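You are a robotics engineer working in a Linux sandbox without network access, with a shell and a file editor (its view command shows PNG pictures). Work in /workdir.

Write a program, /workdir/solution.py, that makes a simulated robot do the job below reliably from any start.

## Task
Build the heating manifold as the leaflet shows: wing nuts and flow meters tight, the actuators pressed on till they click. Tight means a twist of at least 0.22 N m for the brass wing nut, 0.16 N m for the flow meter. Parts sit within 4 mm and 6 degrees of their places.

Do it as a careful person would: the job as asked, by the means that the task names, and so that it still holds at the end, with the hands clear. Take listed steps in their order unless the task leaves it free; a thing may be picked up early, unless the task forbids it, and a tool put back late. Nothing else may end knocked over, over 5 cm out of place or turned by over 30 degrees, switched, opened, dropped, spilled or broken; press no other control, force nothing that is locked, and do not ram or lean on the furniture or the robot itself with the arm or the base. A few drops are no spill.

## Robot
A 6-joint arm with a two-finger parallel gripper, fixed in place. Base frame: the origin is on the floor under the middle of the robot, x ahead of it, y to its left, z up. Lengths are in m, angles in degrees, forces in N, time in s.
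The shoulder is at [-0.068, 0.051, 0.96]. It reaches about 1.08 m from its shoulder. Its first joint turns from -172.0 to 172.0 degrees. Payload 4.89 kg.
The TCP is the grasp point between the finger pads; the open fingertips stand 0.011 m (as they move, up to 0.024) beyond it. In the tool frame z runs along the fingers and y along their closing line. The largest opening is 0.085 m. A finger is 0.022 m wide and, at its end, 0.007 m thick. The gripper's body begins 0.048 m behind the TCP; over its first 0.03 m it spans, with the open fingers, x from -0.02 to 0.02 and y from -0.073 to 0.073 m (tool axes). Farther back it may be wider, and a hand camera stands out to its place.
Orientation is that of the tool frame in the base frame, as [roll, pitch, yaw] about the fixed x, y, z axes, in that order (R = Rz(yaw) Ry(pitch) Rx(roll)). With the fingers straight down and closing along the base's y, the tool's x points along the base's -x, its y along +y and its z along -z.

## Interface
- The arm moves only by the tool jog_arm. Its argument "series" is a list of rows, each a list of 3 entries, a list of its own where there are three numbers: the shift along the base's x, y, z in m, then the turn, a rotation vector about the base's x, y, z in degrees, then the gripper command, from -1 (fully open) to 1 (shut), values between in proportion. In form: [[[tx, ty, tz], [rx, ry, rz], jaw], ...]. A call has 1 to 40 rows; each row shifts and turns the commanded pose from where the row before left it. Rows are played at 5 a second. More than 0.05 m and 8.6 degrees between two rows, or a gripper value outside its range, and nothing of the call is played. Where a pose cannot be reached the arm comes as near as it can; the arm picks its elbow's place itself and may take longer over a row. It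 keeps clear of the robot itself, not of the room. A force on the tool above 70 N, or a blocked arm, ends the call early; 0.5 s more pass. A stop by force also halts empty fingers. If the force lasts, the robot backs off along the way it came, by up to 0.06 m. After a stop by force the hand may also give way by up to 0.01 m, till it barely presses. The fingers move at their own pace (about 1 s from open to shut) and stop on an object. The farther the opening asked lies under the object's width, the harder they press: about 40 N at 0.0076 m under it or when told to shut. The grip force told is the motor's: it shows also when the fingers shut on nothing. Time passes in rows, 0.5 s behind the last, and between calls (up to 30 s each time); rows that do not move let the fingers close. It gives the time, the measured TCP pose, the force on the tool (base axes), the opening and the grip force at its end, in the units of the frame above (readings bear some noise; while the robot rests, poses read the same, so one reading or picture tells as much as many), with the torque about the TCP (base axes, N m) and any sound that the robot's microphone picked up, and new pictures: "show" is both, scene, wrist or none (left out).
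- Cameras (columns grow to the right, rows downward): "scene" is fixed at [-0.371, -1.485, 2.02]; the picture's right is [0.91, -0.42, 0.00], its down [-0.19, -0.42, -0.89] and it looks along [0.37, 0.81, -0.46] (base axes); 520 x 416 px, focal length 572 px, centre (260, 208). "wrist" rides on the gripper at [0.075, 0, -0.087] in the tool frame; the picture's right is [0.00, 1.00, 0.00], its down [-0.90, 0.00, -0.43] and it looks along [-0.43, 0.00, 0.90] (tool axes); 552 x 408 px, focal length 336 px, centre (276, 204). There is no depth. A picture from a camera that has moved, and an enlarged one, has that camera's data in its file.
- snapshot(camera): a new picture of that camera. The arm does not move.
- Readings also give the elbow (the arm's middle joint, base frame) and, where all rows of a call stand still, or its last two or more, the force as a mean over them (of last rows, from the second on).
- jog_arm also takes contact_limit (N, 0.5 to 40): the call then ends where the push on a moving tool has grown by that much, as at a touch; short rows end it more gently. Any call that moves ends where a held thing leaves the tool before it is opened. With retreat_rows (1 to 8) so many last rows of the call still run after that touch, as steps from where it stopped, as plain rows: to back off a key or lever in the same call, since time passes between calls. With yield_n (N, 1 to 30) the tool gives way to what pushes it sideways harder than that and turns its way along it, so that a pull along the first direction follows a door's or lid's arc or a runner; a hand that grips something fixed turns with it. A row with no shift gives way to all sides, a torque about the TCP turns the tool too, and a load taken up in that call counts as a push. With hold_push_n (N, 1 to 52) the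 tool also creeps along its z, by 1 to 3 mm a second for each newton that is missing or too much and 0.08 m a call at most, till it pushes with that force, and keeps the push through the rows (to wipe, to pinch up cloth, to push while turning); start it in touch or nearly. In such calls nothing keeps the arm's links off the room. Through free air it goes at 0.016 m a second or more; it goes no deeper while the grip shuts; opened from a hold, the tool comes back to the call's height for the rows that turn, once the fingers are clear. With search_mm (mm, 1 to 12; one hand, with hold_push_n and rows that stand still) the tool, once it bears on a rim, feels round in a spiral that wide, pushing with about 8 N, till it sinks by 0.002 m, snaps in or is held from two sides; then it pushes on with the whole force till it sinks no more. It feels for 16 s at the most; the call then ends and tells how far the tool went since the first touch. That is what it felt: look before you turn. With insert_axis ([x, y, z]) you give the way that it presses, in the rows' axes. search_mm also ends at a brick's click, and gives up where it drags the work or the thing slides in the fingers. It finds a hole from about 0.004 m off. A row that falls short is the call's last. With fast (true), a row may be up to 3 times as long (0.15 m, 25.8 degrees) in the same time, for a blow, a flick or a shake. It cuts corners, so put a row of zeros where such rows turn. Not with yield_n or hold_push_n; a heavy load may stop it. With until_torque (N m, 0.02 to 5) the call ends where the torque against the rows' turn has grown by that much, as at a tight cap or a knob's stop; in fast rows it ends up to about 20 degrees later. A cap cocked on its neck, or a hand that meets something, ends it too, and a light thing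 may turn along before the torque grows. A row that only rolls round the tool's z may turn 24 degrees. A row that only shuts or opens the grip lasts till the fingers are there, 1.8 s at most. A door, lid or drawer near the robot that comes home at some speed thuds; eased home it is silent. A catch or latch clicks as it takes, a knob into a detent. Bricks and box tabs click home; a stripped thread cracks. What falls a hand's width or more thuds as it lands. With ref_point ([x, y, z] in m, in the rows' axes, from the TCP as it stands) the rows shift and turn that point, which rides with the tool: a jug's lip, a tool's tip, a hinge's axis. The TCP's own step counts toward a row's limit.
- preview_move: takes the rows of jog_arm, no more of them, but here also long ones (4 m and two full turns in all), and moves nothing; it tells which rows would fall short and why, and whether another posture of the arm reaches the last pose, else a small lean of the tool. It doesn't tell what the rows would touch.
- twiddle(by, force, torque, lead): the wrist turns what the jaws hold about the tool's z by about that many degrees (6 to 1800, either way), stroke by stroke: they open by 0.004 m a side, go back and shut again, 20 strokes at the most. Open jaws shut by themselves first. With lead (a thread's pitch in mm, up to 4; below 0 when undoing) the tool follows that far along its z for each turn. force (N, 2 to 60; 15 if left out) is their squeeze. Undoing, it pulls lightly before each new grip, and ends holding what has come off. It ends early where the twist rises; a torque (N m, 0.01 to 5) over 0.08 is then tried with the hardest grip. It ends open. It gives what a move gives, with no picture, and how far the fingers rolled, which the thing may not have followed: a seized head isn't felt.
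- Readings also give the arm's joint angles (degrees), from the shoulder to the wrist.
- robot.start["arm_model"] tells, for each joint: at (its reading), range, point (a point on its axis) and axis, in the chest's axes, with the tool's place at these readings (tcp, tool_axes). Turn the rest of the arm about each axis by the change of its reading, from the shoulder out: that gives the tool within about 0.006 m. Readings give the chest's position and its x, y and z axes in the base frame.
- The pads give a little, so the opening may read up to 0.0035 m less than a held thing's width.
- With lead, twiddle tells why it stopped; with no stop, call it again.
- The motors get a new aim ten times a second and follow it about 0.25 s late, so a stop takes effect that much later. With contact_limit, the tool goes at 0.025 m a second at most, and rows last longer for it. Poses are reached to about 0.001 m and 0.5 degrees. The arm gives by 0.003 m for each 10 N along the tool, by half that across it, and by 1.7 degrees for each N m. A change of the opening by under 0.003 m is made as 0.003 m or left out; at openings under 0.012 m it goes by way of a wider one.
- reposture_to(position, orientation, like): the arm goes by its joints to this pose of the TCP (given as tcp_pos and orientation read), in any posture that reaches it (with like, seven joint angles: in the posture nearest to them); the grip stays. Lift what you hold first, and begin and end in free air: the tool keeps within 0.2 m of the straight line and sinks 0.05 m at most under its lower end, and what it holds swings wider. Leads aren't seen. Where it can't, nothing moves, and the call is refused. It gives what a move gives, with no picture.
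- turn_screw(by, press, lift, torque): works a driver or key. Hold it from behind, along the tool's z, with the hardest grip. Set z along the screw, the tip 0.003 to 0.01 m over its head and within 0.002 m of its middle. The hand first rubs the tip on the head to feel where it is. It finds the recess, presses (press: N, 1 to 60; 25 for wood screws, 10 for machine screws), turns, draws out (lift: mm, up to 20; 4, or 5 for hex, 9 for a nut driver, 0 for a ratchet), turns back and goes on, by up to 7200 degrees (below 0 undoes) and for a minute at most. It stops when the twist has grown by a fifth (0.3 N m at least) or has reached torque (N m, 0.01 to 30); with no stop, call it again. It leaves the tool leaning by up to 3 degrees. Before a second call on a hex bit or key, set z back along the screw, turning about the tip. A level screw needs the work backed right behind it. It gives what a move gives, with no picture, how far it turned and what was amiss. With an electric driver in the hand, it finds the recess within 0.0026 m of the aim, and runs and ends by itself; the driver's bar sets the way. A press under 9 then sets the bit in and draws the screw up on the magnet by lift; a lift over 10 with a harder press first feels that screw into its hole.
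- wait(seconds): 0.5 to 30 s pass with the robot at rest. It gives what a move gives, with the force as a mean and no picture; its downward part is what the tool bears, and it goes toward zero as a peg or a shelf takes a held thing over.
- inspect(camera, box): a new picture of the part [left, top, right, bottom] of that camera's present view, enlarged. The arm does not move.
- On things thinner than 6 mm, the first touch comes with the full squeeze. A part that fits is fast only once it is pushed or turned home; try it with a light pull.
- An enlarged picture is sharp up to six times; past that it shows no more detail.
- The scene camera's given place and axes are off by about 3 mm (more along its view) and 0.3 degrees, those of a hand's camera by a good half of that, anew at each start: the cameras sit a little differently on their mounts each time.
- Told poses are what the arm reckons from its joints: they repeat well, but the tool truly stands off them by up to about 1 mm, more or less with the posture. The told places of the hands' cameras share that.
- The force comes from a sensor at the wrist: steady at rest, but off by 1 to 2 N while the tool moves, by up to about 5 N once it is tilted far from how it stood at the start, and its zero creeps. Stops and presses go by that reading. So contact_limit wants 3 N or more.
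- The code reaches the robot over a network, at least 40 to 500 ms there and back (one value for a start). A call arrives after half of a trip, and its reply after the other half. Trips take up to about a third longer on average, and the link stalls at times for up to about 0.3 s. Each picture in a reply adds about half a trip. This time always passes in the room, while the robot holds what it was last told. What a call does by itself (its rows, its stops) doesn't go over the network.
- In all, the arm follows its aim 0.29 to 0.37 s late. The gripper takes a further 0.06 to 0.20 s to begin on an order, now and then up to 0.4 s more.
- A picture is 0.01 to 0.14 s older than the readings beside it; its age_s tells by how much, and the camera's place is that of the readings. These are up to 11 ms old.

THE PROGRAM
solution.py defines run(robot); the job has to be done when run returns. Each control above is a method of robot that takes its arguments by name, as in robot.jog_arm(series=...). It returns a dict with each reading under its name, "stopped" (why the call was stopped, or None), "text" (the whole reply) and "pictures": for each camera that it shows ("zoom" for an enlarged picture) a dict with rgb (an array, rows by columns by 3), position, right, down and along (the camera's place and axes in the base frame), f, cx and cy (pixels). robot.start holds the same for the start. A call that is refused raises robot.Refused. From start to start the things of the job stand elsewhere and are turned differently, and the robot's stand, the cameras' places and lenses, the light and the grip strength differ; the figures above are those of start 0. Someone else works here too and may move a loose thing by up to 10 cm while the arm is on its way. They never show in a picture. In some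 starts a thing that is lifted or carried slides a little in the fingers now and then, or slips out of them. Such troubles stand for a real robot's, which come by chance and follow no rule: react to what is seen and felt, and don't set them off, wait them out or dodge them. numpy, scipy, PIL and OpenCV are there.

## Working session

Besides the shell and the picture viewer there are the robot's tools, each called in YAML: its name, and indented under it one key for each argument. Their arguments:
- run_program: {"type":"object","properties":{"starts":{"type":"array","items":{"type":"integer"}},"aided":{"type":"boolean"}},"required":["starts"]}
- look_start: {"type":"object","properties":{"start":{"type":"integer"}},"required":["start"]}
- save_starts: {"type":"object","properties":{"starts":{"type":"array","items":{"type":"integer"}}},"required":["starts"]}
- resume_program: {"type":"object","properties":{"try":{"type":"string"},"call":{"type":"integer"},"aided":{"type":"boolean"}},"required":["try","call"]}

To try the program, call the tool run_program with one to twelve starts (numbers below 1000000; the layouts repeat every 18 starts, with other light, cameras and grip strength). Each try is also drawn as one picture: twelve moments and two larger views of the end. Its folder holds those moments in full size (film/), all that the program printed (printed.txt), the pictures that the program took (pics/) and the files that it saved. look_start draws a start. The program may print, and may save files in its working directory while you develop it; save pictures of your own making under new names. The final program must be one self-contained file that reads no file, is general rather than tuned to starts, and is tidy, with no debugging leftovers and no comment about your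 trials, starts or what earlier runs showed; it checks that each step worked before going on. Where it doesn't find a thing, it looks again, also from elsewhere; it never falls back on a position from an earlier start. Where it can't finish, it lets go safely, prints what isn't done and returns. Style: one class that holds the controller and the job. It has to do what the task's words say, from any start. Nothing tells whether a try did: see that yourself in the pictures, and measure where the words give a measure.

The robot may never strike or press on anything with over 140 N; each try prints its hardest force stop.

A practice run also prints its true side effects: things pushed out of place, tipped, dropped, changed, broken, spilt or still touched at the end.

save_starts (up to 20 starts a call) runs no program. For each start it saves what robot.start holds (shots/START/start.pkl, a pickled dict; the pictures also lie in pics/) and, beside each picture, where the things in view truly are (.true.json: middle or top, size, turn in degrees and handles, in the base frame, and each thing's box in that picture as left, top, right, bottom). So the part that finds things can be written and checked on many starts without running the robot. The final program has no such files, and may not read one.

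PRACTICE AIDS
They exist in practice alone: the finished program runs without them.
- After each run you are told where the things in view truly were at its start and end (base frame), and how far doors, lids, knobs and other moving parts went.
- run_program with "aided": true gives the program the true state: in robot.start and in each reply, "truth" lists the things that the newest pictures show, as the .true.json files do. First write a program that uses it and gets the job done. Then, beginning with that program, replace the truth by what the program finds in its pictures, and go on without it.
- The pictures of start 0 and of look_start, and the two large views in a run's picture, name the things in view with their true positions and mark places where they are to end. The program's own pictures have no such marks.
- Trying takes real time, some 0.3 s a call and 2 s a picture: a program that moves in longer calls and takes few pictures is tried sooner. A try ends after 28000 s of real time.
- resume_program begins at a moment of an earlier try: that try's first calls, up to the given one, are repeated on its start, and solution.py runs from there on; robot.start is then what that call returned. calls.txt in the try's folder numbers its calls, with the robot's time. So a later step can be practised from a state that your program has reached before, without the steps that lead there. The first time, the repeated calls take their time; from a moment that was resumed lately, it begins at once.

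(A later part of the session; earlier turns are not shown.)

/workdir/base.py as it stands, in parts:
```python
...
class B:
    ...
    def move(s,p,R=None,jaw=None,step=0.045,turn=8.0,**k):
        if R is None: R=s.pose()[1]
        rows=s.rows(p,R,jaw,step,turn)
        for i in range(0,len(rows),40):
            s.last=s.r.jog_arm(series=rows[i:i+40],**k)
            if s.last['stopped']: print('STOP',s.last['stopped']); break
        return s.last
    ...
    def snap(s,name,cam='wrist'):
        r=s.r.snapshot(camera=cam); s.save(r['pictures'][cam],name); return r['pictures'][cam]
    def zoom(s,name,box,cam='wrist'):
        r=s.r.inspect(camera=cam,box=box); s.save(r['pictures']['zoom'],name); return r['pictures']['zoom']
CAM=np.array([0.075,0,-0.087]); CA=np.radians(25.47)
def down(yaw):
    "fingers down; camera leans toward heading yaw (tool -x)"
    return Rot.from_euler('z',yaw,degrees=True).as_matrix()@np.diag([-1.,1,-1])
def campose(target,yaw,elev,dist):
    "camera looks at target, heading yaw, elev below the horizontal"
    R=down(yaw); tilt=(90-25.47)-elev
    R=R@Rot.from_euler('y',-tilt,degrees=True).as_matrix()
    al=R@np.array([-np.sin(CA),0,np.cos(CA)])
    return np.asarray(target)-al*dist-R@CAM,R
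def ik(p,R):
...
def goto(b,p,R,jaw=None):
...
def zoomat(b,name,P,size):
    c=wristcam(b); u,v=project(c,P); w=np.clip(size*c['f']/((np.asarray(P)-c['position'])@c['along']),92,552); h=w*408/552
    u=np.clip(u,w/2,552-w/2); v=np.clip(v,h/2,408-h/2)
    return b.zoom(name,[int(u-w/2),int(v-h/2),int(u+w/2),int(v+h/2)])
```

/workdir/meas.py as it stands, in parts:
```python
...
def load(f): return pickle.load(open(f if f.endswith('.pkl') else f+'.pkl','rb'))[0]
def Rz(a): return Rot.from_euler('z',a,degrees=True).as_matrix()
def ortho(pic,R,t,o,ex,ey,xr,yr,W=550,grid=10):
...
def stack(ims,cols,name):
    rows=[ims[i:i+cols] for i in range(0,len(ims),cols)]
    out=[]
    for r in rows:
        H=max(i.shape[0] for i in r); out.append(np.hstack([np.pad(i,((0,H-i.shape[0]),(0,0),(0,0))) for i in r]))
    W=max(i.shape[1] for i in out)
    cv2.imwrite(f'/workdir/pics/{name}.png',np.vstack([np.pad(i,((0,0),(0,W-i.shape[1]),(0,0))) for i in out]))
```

View /workdir/pics/a.png

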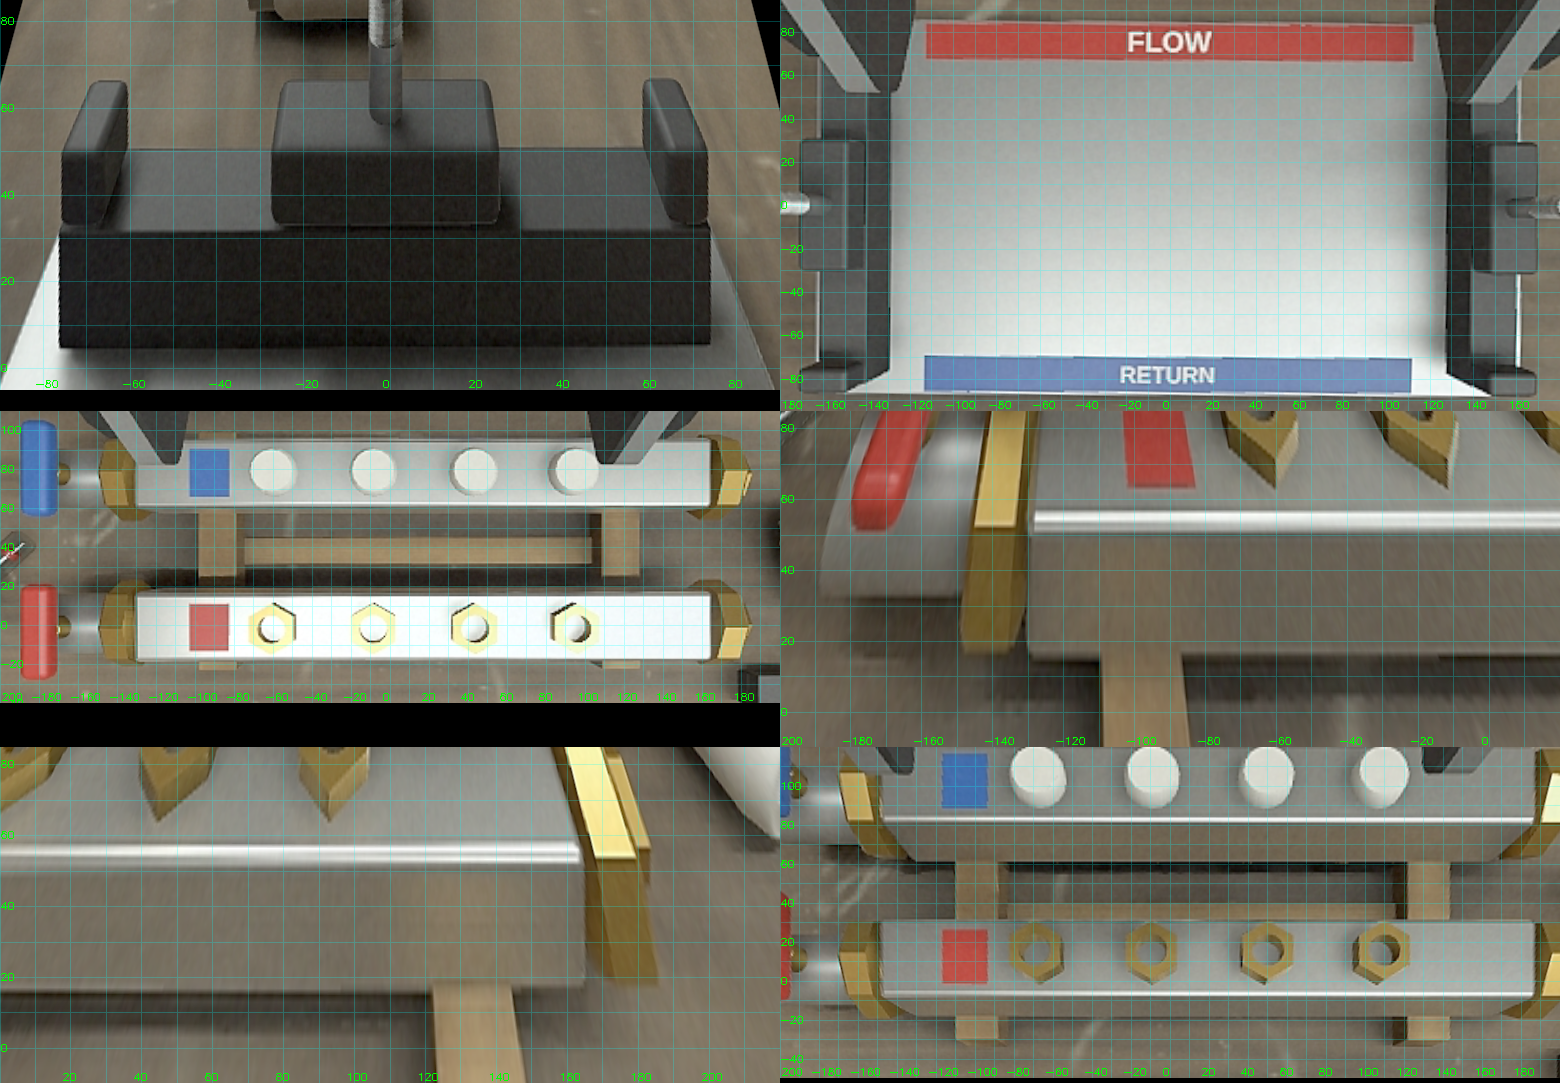

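```bash
cd /workdir; cat > col.py <<'E'
from meas import *
import glob
def rundir(st): return glob.glob(f'/workdir/runs/00[56]_start{st}')[0]+'/'
def tablecol(st):
    im=load(rundir(st)+'s1')['rgb'][20:250].reshape(-1,3).astype(float)
    return np.median(im,0)
if __name__=='__main__':
    ims=[]
    for st in range(18): print(st,tablecol(st),np.round(tablecol(st)/tablecol(st)[1],2))
    for st,f in [(3,'s2'),(1,'s4'),(5,'s1'),(10,'c1'),(12,'s3')]:
        im=cv2.GaussianBlur(load(rundir(st)+f)['rgb'].astype(np.float32),(0,0),0.8); t=tablecol(st)
        L=np.log((im/(t/t[1])+6)); a=L[...,0]-L[...,1]; b=L[...,2]-L[...,1]; l=L[...,1]-np.log(t[1]+6)
        for x,s in((a,.5),(b,.5),(l,1.2)):
            ims.append(cv2.resize(cv2.applyColorMap(np.clip(128+x/s*127,0,255).astype(np.uint8),cv2.COLORMAP_TURBO)[::-1,::-1],None,fx=.8,fy=.8))
    stack(ims[:12],3,'a')
E
python3 col.py
```

```text
0 [109.  84.  61.] [1.3  1.   0.73]
1 [89. 77. 61.] [1.16 1.   0.79]
2 [119.  94.  72.] [1.27 1.   0.77]
3 [122.  98.  75.] [1.24 1.   0.77]
4 [86. 69. 53.] [1.25 1.   0.77]
5 [83. 68. 50.] [1.22 1.   0.74]
6 [95. 75. 55.] [1.27 1.   0.73]
7 [104.  81.  60.] [1.28 1.   0.74]
8 [97. 80. 62.] [1.21 1.   0.78]
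9 [99. 76. 55.] [1.3  1.   0.72]
10 [133. 102.  77.] [1.3  1.   0.75]
11 [127. 107.  88.] [1.19 1.   0.82]
12 [97. 77. 58.] [1.26 1.   0.75]
13 [117.  93.  69.] [1.26 1.   0.74]
14 [109.  86.  65.] [1.27 1.   0.76]
15 [84. 67. 50.] [1.25 1.   0.75]
16 [110.  88.  64.] [1.25 1.   0.73]
17 [115.  92.  73.] [1.25 1.   0.79]
```

View /workdir/pics/a.png

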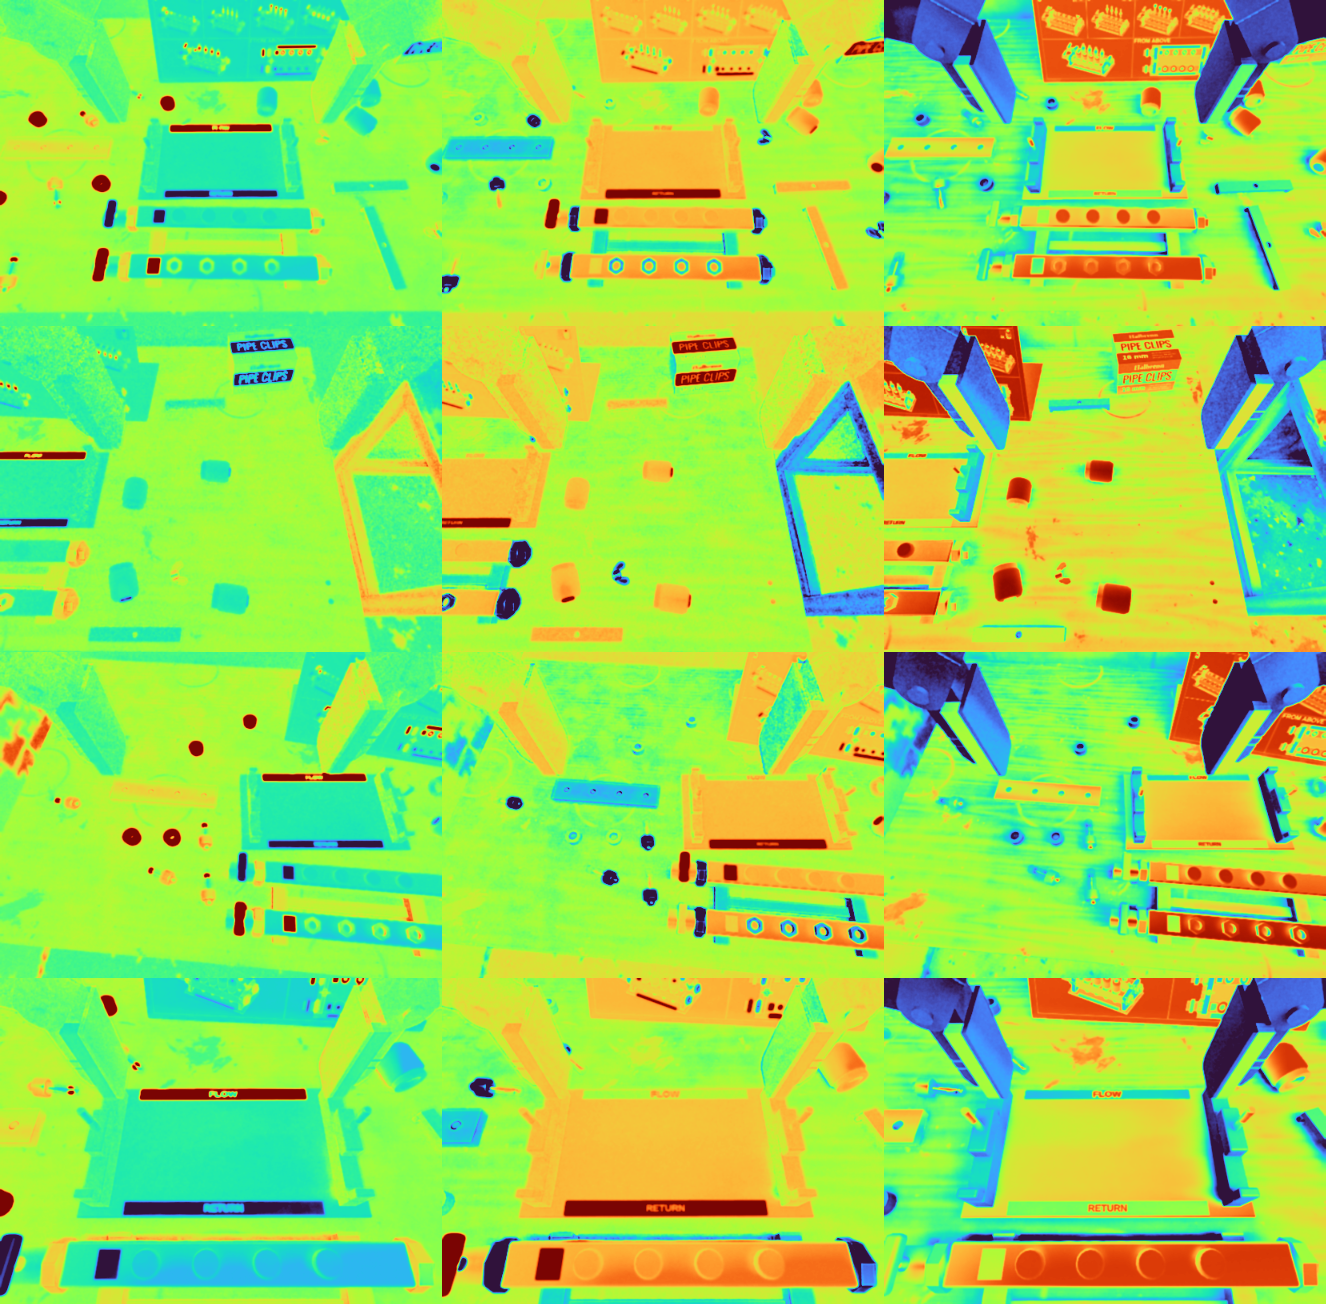

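```bash
mkdir -p /workdir/src; cd /workdir; cat > src/a_geometry.py <<'E'
"""Builds the heating manifold of the leaflet with one arm and its wrist camera.

Every part is a set of coloured convex solids. The same shapes are fitted to the
pictures and used to plan grips that keep the hand clear of everything else.
Poses are 4 x 4 matrices in metres; the shapes are written in millimetres.
"""
import itertools
from types import SimpleNamespace

import cv2
import numpy as np
from scipy.spatial import ConvexHull
from scipy.spatial.transform import Rotation

MM = 0.001
X, Y, Z = np.eye(3)
BENCH = 0.74


# ------------------------------------------------------------------- geometry

def unit(v):
    return v / np.linalg.norm(v, axis=-1, keepdims=True)


def spin(axis, degrees):
    return Rotation.from_rotvec(np.radians(degrees) * np.asarray(axis, float)).as_matrix()


def pose(position=(0, 0, 0), rotation=np.eye(3)):
    result = np.eye(4)
    result[:3, :3], result[:3, 3] = rotation, position
    return result


def inverse(p):
    return pose(-p[:3, :3].T @ p[:3, 3], p[:3, :3].T)


def apply(p, points):
    return np.asarray(points) @ p[:3, :3].T + p[:3, 3]


def shifted(p, shift):
    return pose(p[:3, 3] + shift, p[:3, :3])


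def turn_between(a, b):
    """The rotation vector, in degrees, that takes pose a to pose b."""
    return Rotation.from_matrix(b[:3, :3] @ a[:3, :3].T).as_rotvec(degrees=True)


def angle(a, b):
    return np.degrees(np.arccos(np.clip(unit(a) @ unit(b), -1, 1)))


def heading(v):
    return np.degrees(np.arctan2(v[1], v[0]))


def toward(degrees):
    return spin(Z, degrees) @ X


def flat(v):
    return np.asarray(v) * (1, 1, 0)


def ramp(x, low, high):
    return np.clip((x - low) / (high - low), 0, 1)


def solid(points, colour):
    """A convex solid with its face planes, and its edges with the normals beside each."""
    hull = ConvexHull(np.asarray(points, float) * MM)
    edges = []
    for i, neighbours in enumerate(hull.neighbors):
        for k, j in enumerate(neighbours):
            normals = hull.equations[[i, j], :3]
            if i < j and normals[0] @ normals[1] < 0.99999:
                edges.append([*hull.points[np.delete(hull.simplices[i], k)], *normals])
    corners = hull.points[hull.vertices]
    centre = (corners.min(0) + corners.max(0)) / 2
    return SimpleNamespace(
        colour=colour, corners=corners, edges=np.array(edges), centre=centre,
        radius=np.linalg.norm(corners - centre, axis=1).max(),
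        planes=np.unique(hull.equations.round(7) + 0.0, axis=0))


def box(xs, ys, zs, colour, bevel=0.0):
    corners = np.array(list(itertools.product(xs, ys, zs)), float)
    inward = np.sign(corners.mean(0) - corners) * bevel
    return solid(np.vstack([corners + inward * (1 - axis) for axis in np.eye(3)]), colour)


def lathe(profile, colour, sides=24, at=(0, 0, 0), axes=np.eye(3), phase=0.0):
    """A turned solid from its (radius, height) pairs."""
    turns = np.radians(phase + np.arange(sides) * 360 / sides)
    points = [(r * np.cos(t), r * np.sin(t), z) for r, z in profile for t in turns]
    return solid(np.array(points) @ axes.T + at, colour)


def rod(radius, bottom, top, colour, **how):
    return lathe([(radius, bottom), (radius, top)], colour, **how)


def first_hit(eye, rays, scene):
    """The depth at which each ray first meets the (solids, pose) pairs, and the colour there."""
    depth, colour = np.full(len(rays), np.inf), np.full(len(rays), "", dtype="U8")
    for solids, where in scene:
        start, ways = apply(inverse(where), eye), rays @ where[:3, :3]
        for s in solids:
            offset = s.centre - start
            near = np.flatnonzero(offset @ offset - (ways @ offset) ** 2 < s.radius ** 2)
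            if len(near):
                slope = ways[near] @ s.planes[:, :3].T + 1e-12
                reach = -(s.planes[:, :3] @ start + s.planes[:, 3]) / slope
                enter = np.where(slope < 0, reach, 0).max(1)
                hit = (enter < np.where(slope > 0, reach, np.inf).min(1)) & (enter < depth[near])
                depth[near[hit]], colour[near[hit]] = enter[hit], s.colour
    return depth, colour

E
cat > src/c_vision.py <<'E'

# --------------------------------------------------------------------- vision

def colour_maps(rgb, bench_colour):
    """How much each pixel looks like each material, judged against the bench top's colour."""
    image = cv2.GaussianBlur(rgb.astype(np.float32), (0, 0), 0.8)
    logs = np.log(image / (bench_colour / bench_colour[1]).astype(np.float32) + 6)
    redness, blueness = logs[..., 0] - logs[..., 1], logs[..., 2] - logs[..., 1]
    light = logs[..., 1] - np.float32(np.log(bench_colour[1] + 6))
    red, blue = ramp(redness, 0.25, 0.85), ramp(blueness - redness, 0.55, 1.15)
    neutral = ramp(blueness - redness, 0.08, 0.32) * (1 - blue)
    return {"red": red, "blue": blue, "grey": neutral, "light": light, "dark": -light,
            "brass": ramp(-blueness, 0.15, 0.65) * (1 - red),
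            "wood": ramp(-blueness, 0.05, 0.3) * (1 - red),
            "white": neutral * ramp(light, 0.25, 0.75),
            "black": neutral * ramp(light, 0.25, -0.15)}


def project(view, points):
    local = apply(inverse(view.pose), points)
    return view.centre + view.f * local[..., :2] / np.maximum(local[..., 2:], 1e-3)


def rays_of(view, pixels):
    local = (np.atleast_2d(pixels) - view.centre) / view.f
    return unit(np.c_[local, np.ones(len(local))]) @ view.pose[:3, :3].T


def on_level(view, pixels, height):
    """Where the rays of the pixels meet a horizontal plane."""
    rays, eye = rays_of(view, pixels), view.pose[:3, 3]
    return eye + rays * (height - eye[2]) / np.minimum(rays[:, 2:], -0.05)


def in_picture(view, pixels, border=0):
    return np.all((pixels > border) & (pixels < view.size - border), axis=-1)


def sample(image, pixels):
    at = (pixels - 0.5).astype(np.float32)
    return cv2.remap(image, at[..., 0], at[..., 1], cv2.INTER_LINEAR, borderMode=cv2.BORDER_REPLICATE)


def outline(view, solids, where, others=(), count=300):
    """Visible points on the colour borders of a shape, with their outward picture normals."""
    eye = view.pose[:3, 3]
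    shown = [s for s in solids if s.colour in view.maps]
    edges = np.vstack([s.edges for s in shown])
    colours = np.concatenate([[s.colour] * len(s.edges) for s in shown])
    facing = np.einsum("eij,ej->ei", edges[:, 2:], apply(inverse(where), eye) - edges[:, 0]) > 0
    rim = facing[:, 0] != facing[:, 1]
    ends, outward = apply(where, edges[rim, :2]), edges[rim, 2:].sum(1) @ where[:3, :3].T
    pixels = np.clip(project(view, ends), -view.size, 2 * view.size)
    marks = np.r_[0, np.cumsum(np.linalg.norm(pixels[:, 1] - pixels[:, 0], axis=1) + 1e-6)]
    steps = np.arange(1.0, marks[-1], max(2.0, marks[-1] / count))
    k = np.searchsorted(marks, steps) - 1
    along = ends[k, 1] - ends[k, 0]
    points = ends[k, 0] + along * ((steps - marks[k]) / np.diff(marks)[k])[:, None]
    across = np.cross(along, points - eye)
    across *= np.sign(np.sum(across * outward[k], axis=1, keepdims=True) + 1e-15)
    normals, pixels = unit(across @ view.pose[:3, :2]), project(view, points)
    inside = colours[rim][k]
    scene = [(solids, where), *view.hand, *others]
    depth, colour = first_hit(eye, rays_of(view, np.vstack([pixels - normals, pixels + normals])), scene)
    (depth_in, depth_out), (colour_in, outside) = np.split(depth, 2), np.split(colour, 2)
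    keep = (colour_in == inside) & (outside != inside) & (outside != "hand") & in_picture(view, pixels, 3)
    keep &= np.minimum(depth_in, depth_out) > np.linalg.norm(points - eye, axis=1) - 6 * MM
    return points[keep], pixels[keep], normals[keep], inside[keep]


def find_edges(view, pixels, normals, colours, reach):
    """How far along its normal each point's material really ends, and how clearly."""
    step = max(0.5, reach / 16)
    gap = int(round(max(1.5, 2 * step) / step))
    half = int(reach / step) + 1
    offsets = np.arange(-half - gap, half + gap + 1) * step
    profile = np.zeros((len(pixels), len(offsets)))
    for colour in set(colours):
        these = colours == colour
        profile[these] = sample(view.maps[colour], pixels[these, None] + normals[these, None] * offsets[:, None])
    drop = profile[:, :-2 * gap] - profile[:, 2 * gap:]
    offsets = offsets[gap:-gap]
    best = np.argmax(np.minimum(drop, 1) * (1 - 0.5 * (offsets / reach) ** 2), axis=1)
    strength = drop[np.arange(len(best)), best]
    peak = np.maximum(drop - 0.5 * strength[:, None], 0) + 1e-9
    peak *= np.abs(np.arange(len(offsets)) - best[:, None]) <= 2 * gap
    return peak @ offsets / peak.sum(1), ramp(strength, 0.1, 0.4)


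def edge_equations(view, solids, where, others, reach):
    """The outline's misfits in pixels, their weights, and their slopes by a twist about the origin."""
    points, pixels, normals, colours = outline(view, solids, where, others)
    if not len(points):
        return np.zeros(0), np.zeros(0), np.zeros((0, 6))
    misfit, weight = find_edges(view, pixels, normals, colours, reach)
    local = apply(inverse(view.pose), points)
    push = np.c_[normals, -np.sum(normals * local[:, :2], axis=1) / local[:, 2]] * view.f / local[:, 2:]
    push = push @ view.pose[:3, :3].T
    return misfit, weight, np.c_[push, np.cross(points, push)]


def twists(where, slides, turns):
    """Columns of one-sigma twists: slides in mm along, and turns in degrees about, vectors at a pose."""
    columns = [np.r_[np.asarray(v) * MM, 0, 0, 0] for v in slides]
    columns += [np.r_[np.cross(where[:3, 3], np.radians(w)), np.radians(w)] for w in turns]
    return np.array(columns).T


def twisted(where, twist):
    shift = twist[:3] + np.cross(twist[3:], where[:3, 3])
    return pose(where[:3, 3] + shift, Rotation.from_rotvec(twist[3:]).as_matrix() @ where[:3, :3])


def pixels_per_mm(view, where):
    return view.f * MM / np.linalg.norm(where[:3, 3] - view.pose[:3, 3])


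def solve(misfit, weight, slopes, so_far, reach):
    """A robust least-squares step in units of the prior's sigmas."""
    step = np.zeros(slopes.shape[1])
    for scale in (reach, reach / 2, reach / 4):
        w = weight / (1 + ((misfit - slopes @ step) / np.maximum(scale, 0.5)) ** 2) ** 2
        w = w / np.maximum(reach / 2, 1.0) ** 2
        step = np.linalg.solve(slopes.T @ (w[:, None] * slopes) + np.eye(len(step)),
                               slopes.T @ (w * misfit) - so_far)
    return step


def fit(views, solids, where, slides, turns, others=(), reaches=(6, 4, 2, 1, 0.5)):
    """Moves a shape onto its edges, searching so many mm at each round. Gives pose and support."""
    so_far = np.zeros(len(slides) + len(turns))
    for reach in reaches:
        free = twists(where, slides, turns)
        spans = [max(2.5, reach * pixels_per_mm(view, where)) for view in views]
        parts = [edge_equations(view, solids, where, others, span) for view, span in zip(views, spans)]
        misfit, weight, slopes = (np.concatenate(column) for column in zip(*parts))
        if len(misfit) < 12:
            return where, 0.0
        spans = np.repeat(spans, [len(part[0]) for part in parts])
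        step = solve(misfit, weight, slopes @ free, so_far, spans)
        so_far += step
        where = twisted(where, free @ step)
    left = np.abs(misfit - slopes @ free @ step)
    return where, float(np.mean(weight * (left < np.maximum(1.0, spans / 2))))

E
cat > dev.py <<'E'
import os,pickle,glob,sys
_d=os.path.dirname(os.path.abspath(__file__))
for _f in sorted(glob.glob(_d+'/src/[a-d]_*.py')): exec(compile(open(_f).read(),_f,'exec'))
np.set_printoptions(precision=4,suppress=True,linewidth=150)
def rundir(st): return glob.glob(f'/workdir/runs/00[56]_start{st}')[0]+'/'
def benchcol(st): return np.median(pickle.load(open(rundir(st)+'s1.pkl','rb'))[0]['rgb'][20:250].reshape(-1,3),0)
def truth(st): return pickle.load(open(rundir(st)+'truth.pkl','rb'))
def mkview(f,st,corr=np.eye(4),hand=True):
    pic,l=pickle.load(open(f if f.endswith('.pkl') else f+'.pkl','rb'))
    R=Rotation.from_matrix(np.c_[pic['right'],pic['down'],pic['along']]).as_matrix()
    told=pose(pic['position'],R)
    v=SimpleNamespace(told=told,pose=told@corr,f=pic['f'],centre=np.array([pic['cx'],pic['cy']]),size=np.array(pic['rgb'].shape[1::-1]),rgb=pic['rgb'],maps=colour_maps(pic['rgb'],benchcol(st)),hand=[])
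    tool=pose(l['tcp_pos'],Rotation.from_euler('xyz',l['orientation'],degrees=True).as_matrix()); v.tool=tool
    if hand and 'fingers' in globals(): v.hand=[(fingers(l['opening']),tool)]
    return v
def draw(view,items,scale=1.0,others=(),gamma=0.8):
    im=(255*(view.rgb[:,:,::-1]/255.)**gamma).astype(np.uint8)
    im=cv2.resize(im,None,fx=scale,fy=scale,interpolation=cv2.INTER_CUBIC)
    for solids,where in items:
        P,px,n,c=outline(view,solids,where,others,count=900)
        for p in px*scale:
            im[min(int(p[1]),im.shape[0]-1),min(int(p[0]),im.shape[1]-1)]=(0,255,0)
    return im[::-1,::-1].copy()
def stack(ims,cols,name):
    rows=[ims[i:i+cols] for i in range(0,len(ims),cols)]
    out=[]
    for r in rows:
        H=max(i.shape[0] for i in r); out.append(np.hstack([np.pad(i,((0,H-i.shape[0]),(0,0),(0,0))) for i in r]))
    W=max(i.shape[1] for i in out)
    cv2.imwrite(f'/workdir/pics/{name}.png',np.vstack([np.pad(i,((0,0),(0,W-i.shape[1]),(0,0))) for i in out]))
E
python3 - <<'E'
import sys; sys.path.insert(0,'/workdir')
from meas import *
from col import rundir
X,Y,Z=np.eye(3)
ims=[]
for st,f,nm,k,h,xr,yr in [(10,'p0_nut','brass wing nut',0,8.5,(-25,25),(-20,20)),(10,'p4_actuator','valve actuator',0,21.5,(-40,40),(-32,32)),(10,'p6_meter','flow meter',0,11,(-40,40),(-32,32)),(11,'p0_nut','brass wing nut',0,8.5,(-25,25),(-20,20)),(10,'p2_clamp','bar clamp',0,20,(-80,80),(-30,30)),(10,'p8_holder','meter holder',0,15,(-120,120),(-40,40))]:
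    pic=load(rundir(st)+f)
    T=[t for t in pickle.load(open(rundir(st)+'truth.pkl','rb')) if t['name']==nm]
    t=min(T,key=lambda t:np.linalg.norm(project(pic,t['centre'])-[276,204])); print(t)
    c=np.array(t['centre']); c[2]=.74
    ex,ey=(X,Y) if 'nut' in nm or 'holder' in nm else (-Y,X)
    ims.append(ortho(pic,Rz(t['yaw']),c,[0,0,h],ex,ey,xr,yr,520,5 if xr[1]<50 else 10))
stack(ims,3,'a')
E
```

```text
{'name': 'brass wing nut', 'centre': [0.515, 0.185, 0.748], 'size': [0.039, 0.017, 0.023], 'yaw': 155.0, 'tilt': 90, 'foot_top_z': [0.74, 0.757]}
{'name': 'valve actuator', 'centre': [0.891, 0.233, 0.761], 'size': [0.043, 0.043, 0.056], 'yaw': 121.0, 'tilt': 90, 'foot_top_z': [0.74, 0.783]}
{'name': 'flow meter', 'centre': [0.168, 0.549, 0.752], 'size': [0.026, 0.026, 0.064], 'yaw': -161.0, 'tilt': 98, 'foot_top_z': [0.735, 0.769]}
{'name': 'brass wing nut', 'centre': [0.669, 0.195, 0.748], 'size': [0.039, 0.017, 0.023], 'yaw': -74.0, 'tilt': 90, 'foot_top_z': [0.74, 0.757]}
{'name': 'bar clamp', 'centre': [0.682, 0.295, 0.75], 'size': [0.02, 0.142, 0.02], 'yaw': 153.0, 'tilt': 0, 'foot_top_z': [0.74, 0.76]}
{'name': 'meter holder', 'centre': [0.283, 0.764, 0.747], 'size': [0.215, 0.045, 0.015], 'yaw': -45.0, 'tilt': 0, 'foot_top_z': [0.74, 0.755]}
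```

View /workdir/pics/a.png

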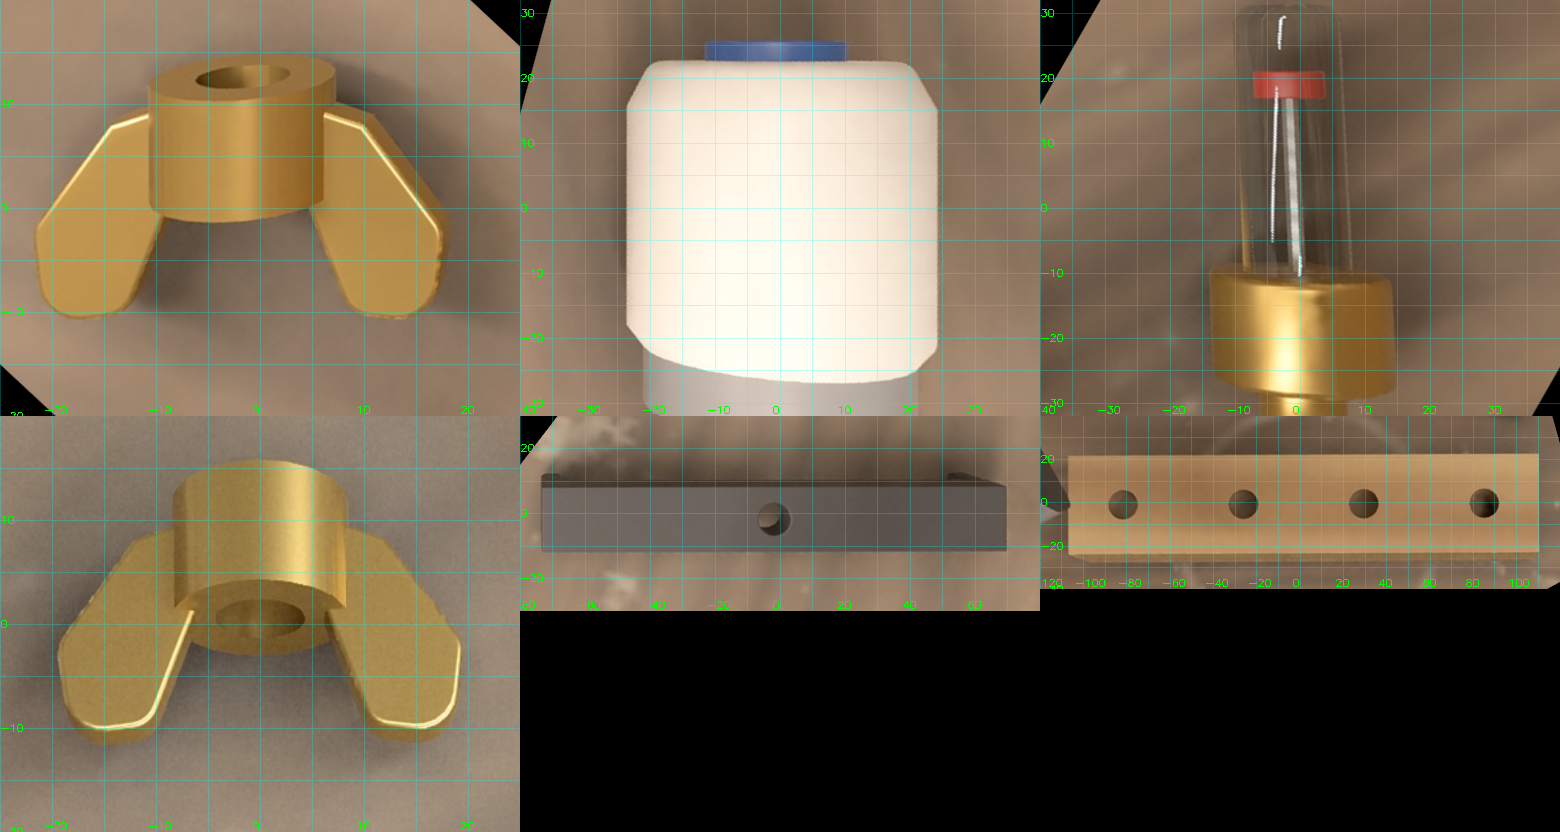

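```bash
cd /workdir; cat > shapefit.py <<'E'
from dev import *
from scipy.spatial import cKDTree
AX=np.c_[Y,Z,X]  # lathe axis along x
def frame(s):
    S=[box((-160,160),(-85,85),(0,s['pz']),'steel'),box((-s['sx'],s['sx']),(s['sy0'],s['sy1']),(s['pz'],s['pz']+.2),'red'),box((-s['sx'],s['sx']),(-s['sy1'],-s['sy0']),(s['pz'],s['pz']+.2),'blue')]
    for k in(-1,1):
        xs=(k*s['x0'],k*s['x1'])
        S+=[box(xs,(-s['yo'],s['yo']),(s['pz'],s['zs']),'dark',.3),box(xs,(-s['ym'],s['ym']),(s['zs'],s['zb']),'dark',1.2),rod(s['sr'],s['zb'],s['zt'],'stud',at=(k*s['xs'],0,0),sides=12)]
        S+=[box(xs,(j*s['yi'],j*s['yo']),(s['zs'],s['zb']),'dark',1.2) for j in(-1,1)]
    return S
def bar(s,c):
    zt=s['zt']; zc=(s['zt']+s['zb'])/2
    S=[box((-s['L'],s['L']),(-s['w'],s['w']),(s['zb'],zt),'steel',1.5),box((s['qx0'],s['qx1']),(-s['qy'],s['qy']),(zt,zt+.2),c)]
    S+=[lathe([(s['nr'],k*s['n0']),(s['nr'],k*s['n1'])],'brass',8,(0,0,zc),AX,s['nph']) for k in(-1,1)]
    S+=[rod(s['er'],s['n1'],s['e1'],'brass',sides=6,at=(0,0,zc),axes=AX),rod(15,-205,-s['n1'],'steel',sides=12,at=(0,0,zc),axes=AX),box((s['hx0'],s['hx1']),(-s['hy'],s['hy']),(s['hz0'],s['hz1']),c,2.5)]
    for x in(-1.5,-.5,.5,1.5):
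        if c=='red': S+=[rod(s['pr'],zt,s['pt'],'brass',sides=6,at=(x*s['pitch'],0,0),phase=30),rod(s['ph'],s['pt'],s['pt']+.2,'bore',at=(x*s['pitch'],0,0))]
        else: S+=[rod(s['ar'],zt,s['at'],'cap',at=(x*s['pitch'],0,0))]
    return S
def nut(s):
    W=[(s['r%d'%i],s['z%d'%i]) for i in range(8)]
    return [rod(s['br'],0,s['bh'],'brass')]+[solid([(k*r,j*s['t'],z) for r,z in W for j in(-1,1)],'brass') for k in(-1,1)]
def act(s):
    return [rod(s['cr'],0,s['ch'],'grey'),lathe([(s['r0'],s['ch']),(s['r'],s['z1']),(s['r'],s['z2']),(s['r3'],s['z3']),(s['r4'],s['z4'])],'white'),rod(s['kr'],s['z4'],s['kh'],'blue')]
def meter(s):
    return [lathe([(s['sr']-s['sc'],0),(s['sr'],s['sc']),(s['sr'],s['z0'])],'brass',12),lathe([(s['r']-s['c'],s['z0']),(s['r'],s['z0']+s['c']),(s['r'],s['z1']-s['c']),(s['r']-s['c'],s['z1'])],'brass',12),rod(s['dr'],s['d0'],s['d1'],'red',sides=12)]
def ring(s): return [rod(s['r'],0,s['h'],'red',sides=16)]
def clamp(s):
    return [box((-s['w'],s['w']),(-s['L'],s['L']),(s['z0'],s['z1']),'black'),rod(s['hr'],s['z1'],s['z1']+.1,'dark')]+[box((-s['w'],s['w']),(k*s['f'],k*s['L']),(0,s['z0']),'black') for k in(-1,1)]
def holder(s):
    return [box((-s['L'],s['L']),(-s['w'],s['w']),(0,s['h']),'wood')]+[rod(s['hr'],s['h'],s['h']+.1,'dark',at=(k*s['p'],0,0)) for k in(-1.5,-.5,.5,1.5)]
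def run(build,s,free,objs,cams,fitcam,reaches,sig=2.0):
    """objs: dicts(where,slides,turns,views=[(view,start)],args)"""
    for reach in reaches:
        cam_ids=sorted(cams) if fitcam else []
        n=len(free)+6*len(cam_ids); offs=[]
        for o in objs: offs.append(n); n+=len(o['slides'])+len(o['turns'])
        H=np.zeros((n,n)); g=np.zeros(n); rs=[]
        cache={}
        def model(k,args):
            if (k,args) not in cache:
                t=dict(s)
                if k: t[k]+=0.3
                cache[k,args]=build(t,*args)
            return cache[k,args]
        for o,off in zip(objs,offs):
            args=o.get('args',()); M=model(None,args); F=twists(o['where'],o['slides'],o['turns'])
            for v,st in o['views']:
                v.pose=v.told@cams[st]
                span=max(2.5,reach*pixels_per_mm(v,o['where']))
                oth=o.get('others',())
                P,px,nr,col=outline(v,M,o['where'],oth)
                if len(P)<10: continue
                mis,w,J=edge_equations(v,M,o['where'],oth,span)
                A=np.zeros((len(P),n)); A[:,off:off+F.shape[1]]=J@F
                if fitcam:
                    i=len(free)+6*cam_ids.index(st); Rv=v.pose[:3,:3].T
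                    A[:,i:i+6]=-J@twists(v.pose,Rv*2.0,Rv*0.2)
                def dist(M2):
                    P2,p2,n2,c2=outline(v,M2,o['where'],oth,count=1200)
                    ids={c:i for i,c in enumerate(set(col)|set(c2))}
                    _,j=cKDTree(np.c_[p2,n2*15,[ids[c]*1e3 for c in c2]]).query(np.c_[px,nr*15,[ids[c]*1e3 for c in col]])
                    return np.sum((p2[j]-px)*n2[j],1),np.linalg.norm(p2[j]-px,axis=1)
                for i,k in enumerate(free):
                    d,far=dist(model(k,args)); lim=0.45*pixels_per_mm(v,o['where'])
                    A[:,i]=np.where(np.abs(d)<lim*1.3,d,0)/0.3*sig
                ww=w/(1+(mis/max(span/2,1))**2)**2/max(span/2,1)**2
                H+=A.T@(ww[:,None]*A); g+=A.T@(ww*mis); rs.append((np.median(np.abs(mis[w>.5]))/pixels_per_mm(v,o['where']) if (w>.5).any() else 9))
        for j,st in enumerate(cam_ids):
            i=len(free)+6*j; g[i:i+3]-=cams[st][:3,3]/.002; g[i+3:i+6]-=Rotation.from_matrix(cams[st][:3,:3]).as_rotvec(degrees=True)/.2
        x=np.linalg.solve(H+np.eye(n),g)
        for i,k in enumerate(free): s[k]+=x[i]*sig
        for j,st in enumerate(cam_ids):
            i=len(free)+6*j; cams[st]=cams[st]@pose(x[i:i+3]*.002,Rotation.from_rotvec(x[i+3:i+6]*.2,degrees=True).as_matrix())
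        for o,off in zip(objs,offs):
            F=twists(o['where'],o['slides'],o['turns']); o['where']=twisted(o['where'],F@x[off:off+F.shape[1]])
        print(reach,'res mm',np.round(np.mean(rs),3),{k:round(float(s[k]),2) for k in free} if reach==reaches[-1] else '',flush=True)
def fingers(w):
    return [box((-13,13),(k*(w/2/MM-1.5),k*(w/2/MM+16)),(-60,13),'hand') for k in(-1,1)]+[box((-20,20),(k*20,k*75),(-80,-18),'hand') for k in(-1,1)]
import dev; dev.fingers=fingers
def onbench(t,dx=0): 
    R=spin(Z,t['yaw']); return pose(np.r_[t['centre'][:2],BENCH]+R@X*dx*MM,R)
def addmaps(v):
    v.maps['stud']=v.maps['light']; v.maps['cap']=v.maps['light']*2; return v
E
cat > sf1.py <<'E'
from shapefit import *
s=dict(pz=5,sx=112,sy0=68,sy1=84,x0=125,x1=145,yo=75,yi=64.5,ym=26,zs=32,zb=48,sr=4,zt=89,xs=135)
sts=[9,10,11,12,13,14,15,17]
cams={st:np.eye(4) for st in sts}; objs=[]
for st in sts:
    t=[t for t in truth(st) if t['name']=='manifold frame'][0]
    objs.append(dict(where=onbench(t),slides=[X*3,Y*3],turns=[Z],views=[(addmaps(mkview(f,st)),st) for f in sorted(glob.glob(rundir(st)+'c?.pkl'))+[rundir(st)+'s2.pkl']]))
def stripes(s): return [x if x.colour in('red','blue') else SimpleNamespace(**{**vars(x),'colour':'x'}) for x in frame(s)]
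run(stripes,s,['pz','sx','sy0','sy1'],objs,cams,True,[4,3,2,1.5,1.0])
for st,o in zip(sts,objs): print(st,len(o['views']),cams[st][:3,3]*1e3,Rotation.from_matrix(cams[st][:3,:3]).as_rotvec(degrees=True),o['where'][:3,3],heading(o['where'][:3,0]).round(2))
run(frame,s,list(s),objs,cams,True,[3,2,1.5,1.0])
for st,o in zip(sts,objs): print(st,len(o['views']),cams[st][:3,3]*1e3,Rotation.from_matrix(cams[st][:3,:3]).as_rotvec(degrees=True),o['where'][:3,3],heading(o['where'][:3,0]).round(2))
pickle.dump((s,cams),open('cams.pkl','wb'))
stack([draw(v,[(frame(s),objs[1]['where'])],1.4) for v,_ in objs[1]['views'][:2]],2,'a')
E
time python3 sf1.py
```

```text
4 res mm 1.801 
3 res mm 0.541 
2 res mm 0.311 
1.5 res mm 0.293 
1.0 res mm 0.296 {'pz': 8.26, 'sx': 109.06, 'sy0': 67.53, 'sy1': 82.2}
9 5 [-1.3481  3.0257 -2.6666] [ 0.0536 -0.0282 -0.0277] [0.5209 0.5893 0.74  ] -48.84
10 4 [ 1.738  -0.8154  2.0452] [-0.1272 -0.0518  0.0261] [0.5049 0.5048 0.74  ] -44.82
11 5 [-0.3792  1.7365 -0.7549] [ 0.1238  0.0456 -0.0227] [0.4731 0.5749 0.74  ] -46.95
12 4 [-1.4491 -1.3731  0.1343] [ 0.2928 -0.1912 -0.0016] [0.6341 0.4313 0.74  ] -43.74
13 5 [-0.8552 -1.8061 -0.5482] [0.0432 0.1197 0.0351] [0.4556 0.5646 0.74  ] 137.38
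14 4 [ 0.3401 -2.3087  0.9384] [-0.0583 -0.0971 -0.0181] [0.612 0.477 0.74 ] 135.42
15 5 [ 0.6628  0.4431 -1.5219] [0.0205 0.0869 0.098 ] [0.4696 0.6132 0.74  ] -45.07
17 5 [0.3918 0.2221 1.9845] [ 0.0253  0.0164 -0.0249] [0.4348 0.5772 0.74  ] -45.01
3 res mm 0.357 
2 res mm 0.332 
1.5 res mm 0.309 
1.0 res mm 0.296 {'pz': 6.39, 'sx': 109.13, 'sy0': 67.58, 'sy1': 82.25, 'x0': 125.16, 'x1': 144.33, 'yo': 73.39, 'yi': 63.91, 'ym': 25.82, 'zs': 33.08, 'zb': 51.12, 'sr': 3.55, 'zt': 87.45, 'xs': 134.87}
9 5 [-1.652   2.234  -1.1567] [ 0.0581  0.0327 -0.0758] [0.5208 0.5894 0.74  ] -48.79
10 4 [ 1.7512 -1.407   3.5102] [-0.0946 -0.0539 -0.0122] [0.5049 0.5048 0.74  ] -44.79
11 5 [-0.765   0.873   0.7268] [ 0.1087  0.1094 -0.0395] [0.4731 0.575  0.74  ] -46.91
12 4 [-1.1929 -2.166   1.6943] [ 0.2995 -0.2346 -0.0301] [0.6342 0.4312 0.74  ] -43.73
13 5 [-1.039  -2.4225  0.908 ] [ 0.0696  0.1599 -0.0408] [0.4556 0.5646 0.74  ] 137.46
14 4 [ 0.4266 -2.2151  1.2955] [ 0.024  -0.1296 -0.0064] [0.6124 0.4772 0.74  ] 135.41
15 5 [ 0.7173 -0.2518 -0.0513] [0.0319 0.0791 0.081 ] [0.4696 0.6132 0.74  ] -45.05
17 5 [ 0.2728 -0.479   3.4586] [ 0.0366  0.0405 -0.0617] [0.4349 0.5772 0.74  ] -44.98
real	0m13.000s
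user	0m23.120s
sys	0m0.487s
```

View /workdir/pics/a.png

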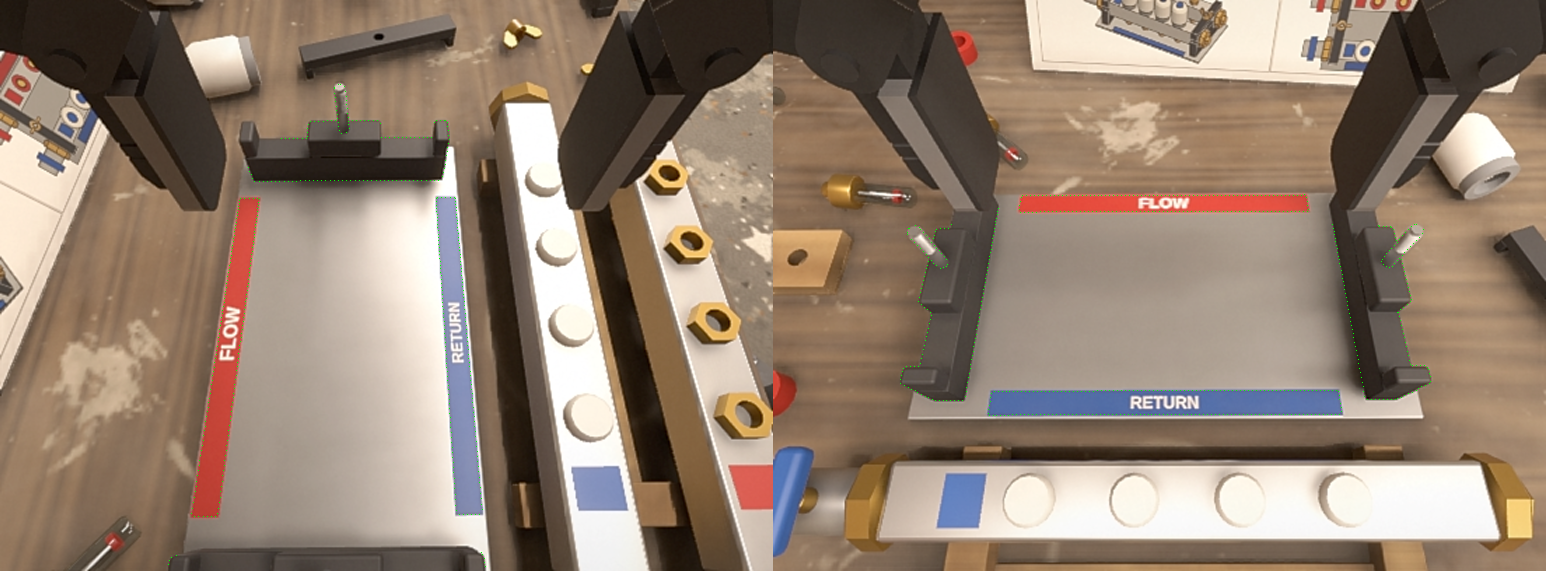

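```bash
cd /workdir; python3 - <<'E'
s=open('base.py').read()
s=s.replace("r=s.r.snapshot(camera=cam); s.save","r=s.last=s.r.snapshot(camera=cam); s.save").replace("r=s.r.inspect(camera=cam,box=box); s.save","r=s.last=s.r.inspect(camera=cam,box=box); s.save")
open('base.py','w').write(s)
E
cat > body.py <<'E'
def run(robot):
    b=B(robot)
    def settle(): b.last=robot.jog_arm(series=[[[0,0,0],[0,0,0],b.jaw]]*2)
    b.move([0.40,0.45,1.05],down(45))
    for i in range(6):
        r=robot.snapshot(camera='wrist') if i%2 else robot.inspect(camera='wrist',box=[0,0,100,74])
        pic=list(r['pictures'].values())[0]
        print(r.get('time'),r.get('tcp_pos'),r.get('orientation'),pic['position'],pic['along'],pic['age_s'])
    print(r['text'])
    for i in range(4):
        settle(); print(b.last['time'],b.last['tcp_pos'],b.last['orientation'],b.last['contact_force'],b.last['torque'])
    sc=robot.start['pictures']['scene']
    def hand(n):
        p,R=b.pose(); u,v=project(sc,p-R[:,2]*.07); b.zoom(n,[int(u-80),int(v-64),int(u+80),int(v+64)],'scene')
    hd=np.degrees(np.arctan2(.45-.5,.4-.05))
    b.move([0.40,0.45,1.15],down(hd+90)); settle(); hand('h0')
    b.move([0.40,0.45,1.15],down(hd)); settle(); hand('h1')
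    for k,j in enumerate([-0.5,0.0,0.4,1.0]):
        b.jaw=j; b.last=robot.jog_arm(series=[[[0,0,0],[0,0,0],b.jaw]]); print(j,b.last['opening'],b.last['grip_force'],b.last['time']); settle(); print(b.last['opening'])
        b.snap(f'g{k}')
        if k in(1,3): hand(f'h{2+k//2}')
    b.jaw=-1; settle(); settle(); b.snap('g4')
    c=np.array([0.589,0.505,0.76]); e=np.array([np.cos(np.radians(-44)),np.sin(np.radians(-44)),0])
    n=0
    for tgt,yaw,el,d in [(c,45,64,.33),(c,45,45,.36),(c,45,85,.33),(c,135,64,.33),(c,-45,64,.33),(c,-110,64,.33),(c+e*.135,45,64,.22),(c+e*.135,-45,50,.24),(c-e*.135,45,64,.22),(c-e*.135,135,50,.24)]:
        p,R=campose(tgt,yaw,el,d); goto(b,p,R); settle(); b.snap(f'F{n}')
        if n>5: zoomat(b,f'F{n}z',tgt+[0,0,.03],.17)
        n+=1
    c=np.array([0.465,0.377,0.79]); n=0
    for tgt,yaw,el,d in [(c,45,55,.36),(c,135,55,.33),(c,-45,55,.33),(c+e*.1,45,50,.24),(c-e*.12,45,50,.24),(c-e*.15,-20,45,.24),(c+e*.13,110,45,.24)]:
        p,R=campose(tgt,yaw,el,d); goto(b,p,R); settle(); b.snap(f'B{n}'); n+=1
    for nm,c,size in [('clamp',[0.596,0.132,0.75],.19),('nut',[0.703,0.156,0.748],.07),('act',[0.743,0.327,0.761],.11),('meter',[0.277,0.545,0.752],.11),('ring',[0.319,0.632,0.747],.07),('holder',[0.354,0.764,0.75],.26)]:
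        for k,(yaw,el) in enumerate([(-50,55),(30,50),(110,64)]):
            p,R=campose(c,yaw,el,0.26); goto(b,p,R); settle(); zoomat(b,f'{nm}{k}',c,size)
    p,R=campose([0.05,0.5,1.294],150,0,0.45); 
    if ik(p,R) is not None: b.move([0.4,0.35,1.2]); goto(b,p,R); b.snap('cam')
E
cat base.py body.py > solution.py
```

```text
(no output)
```

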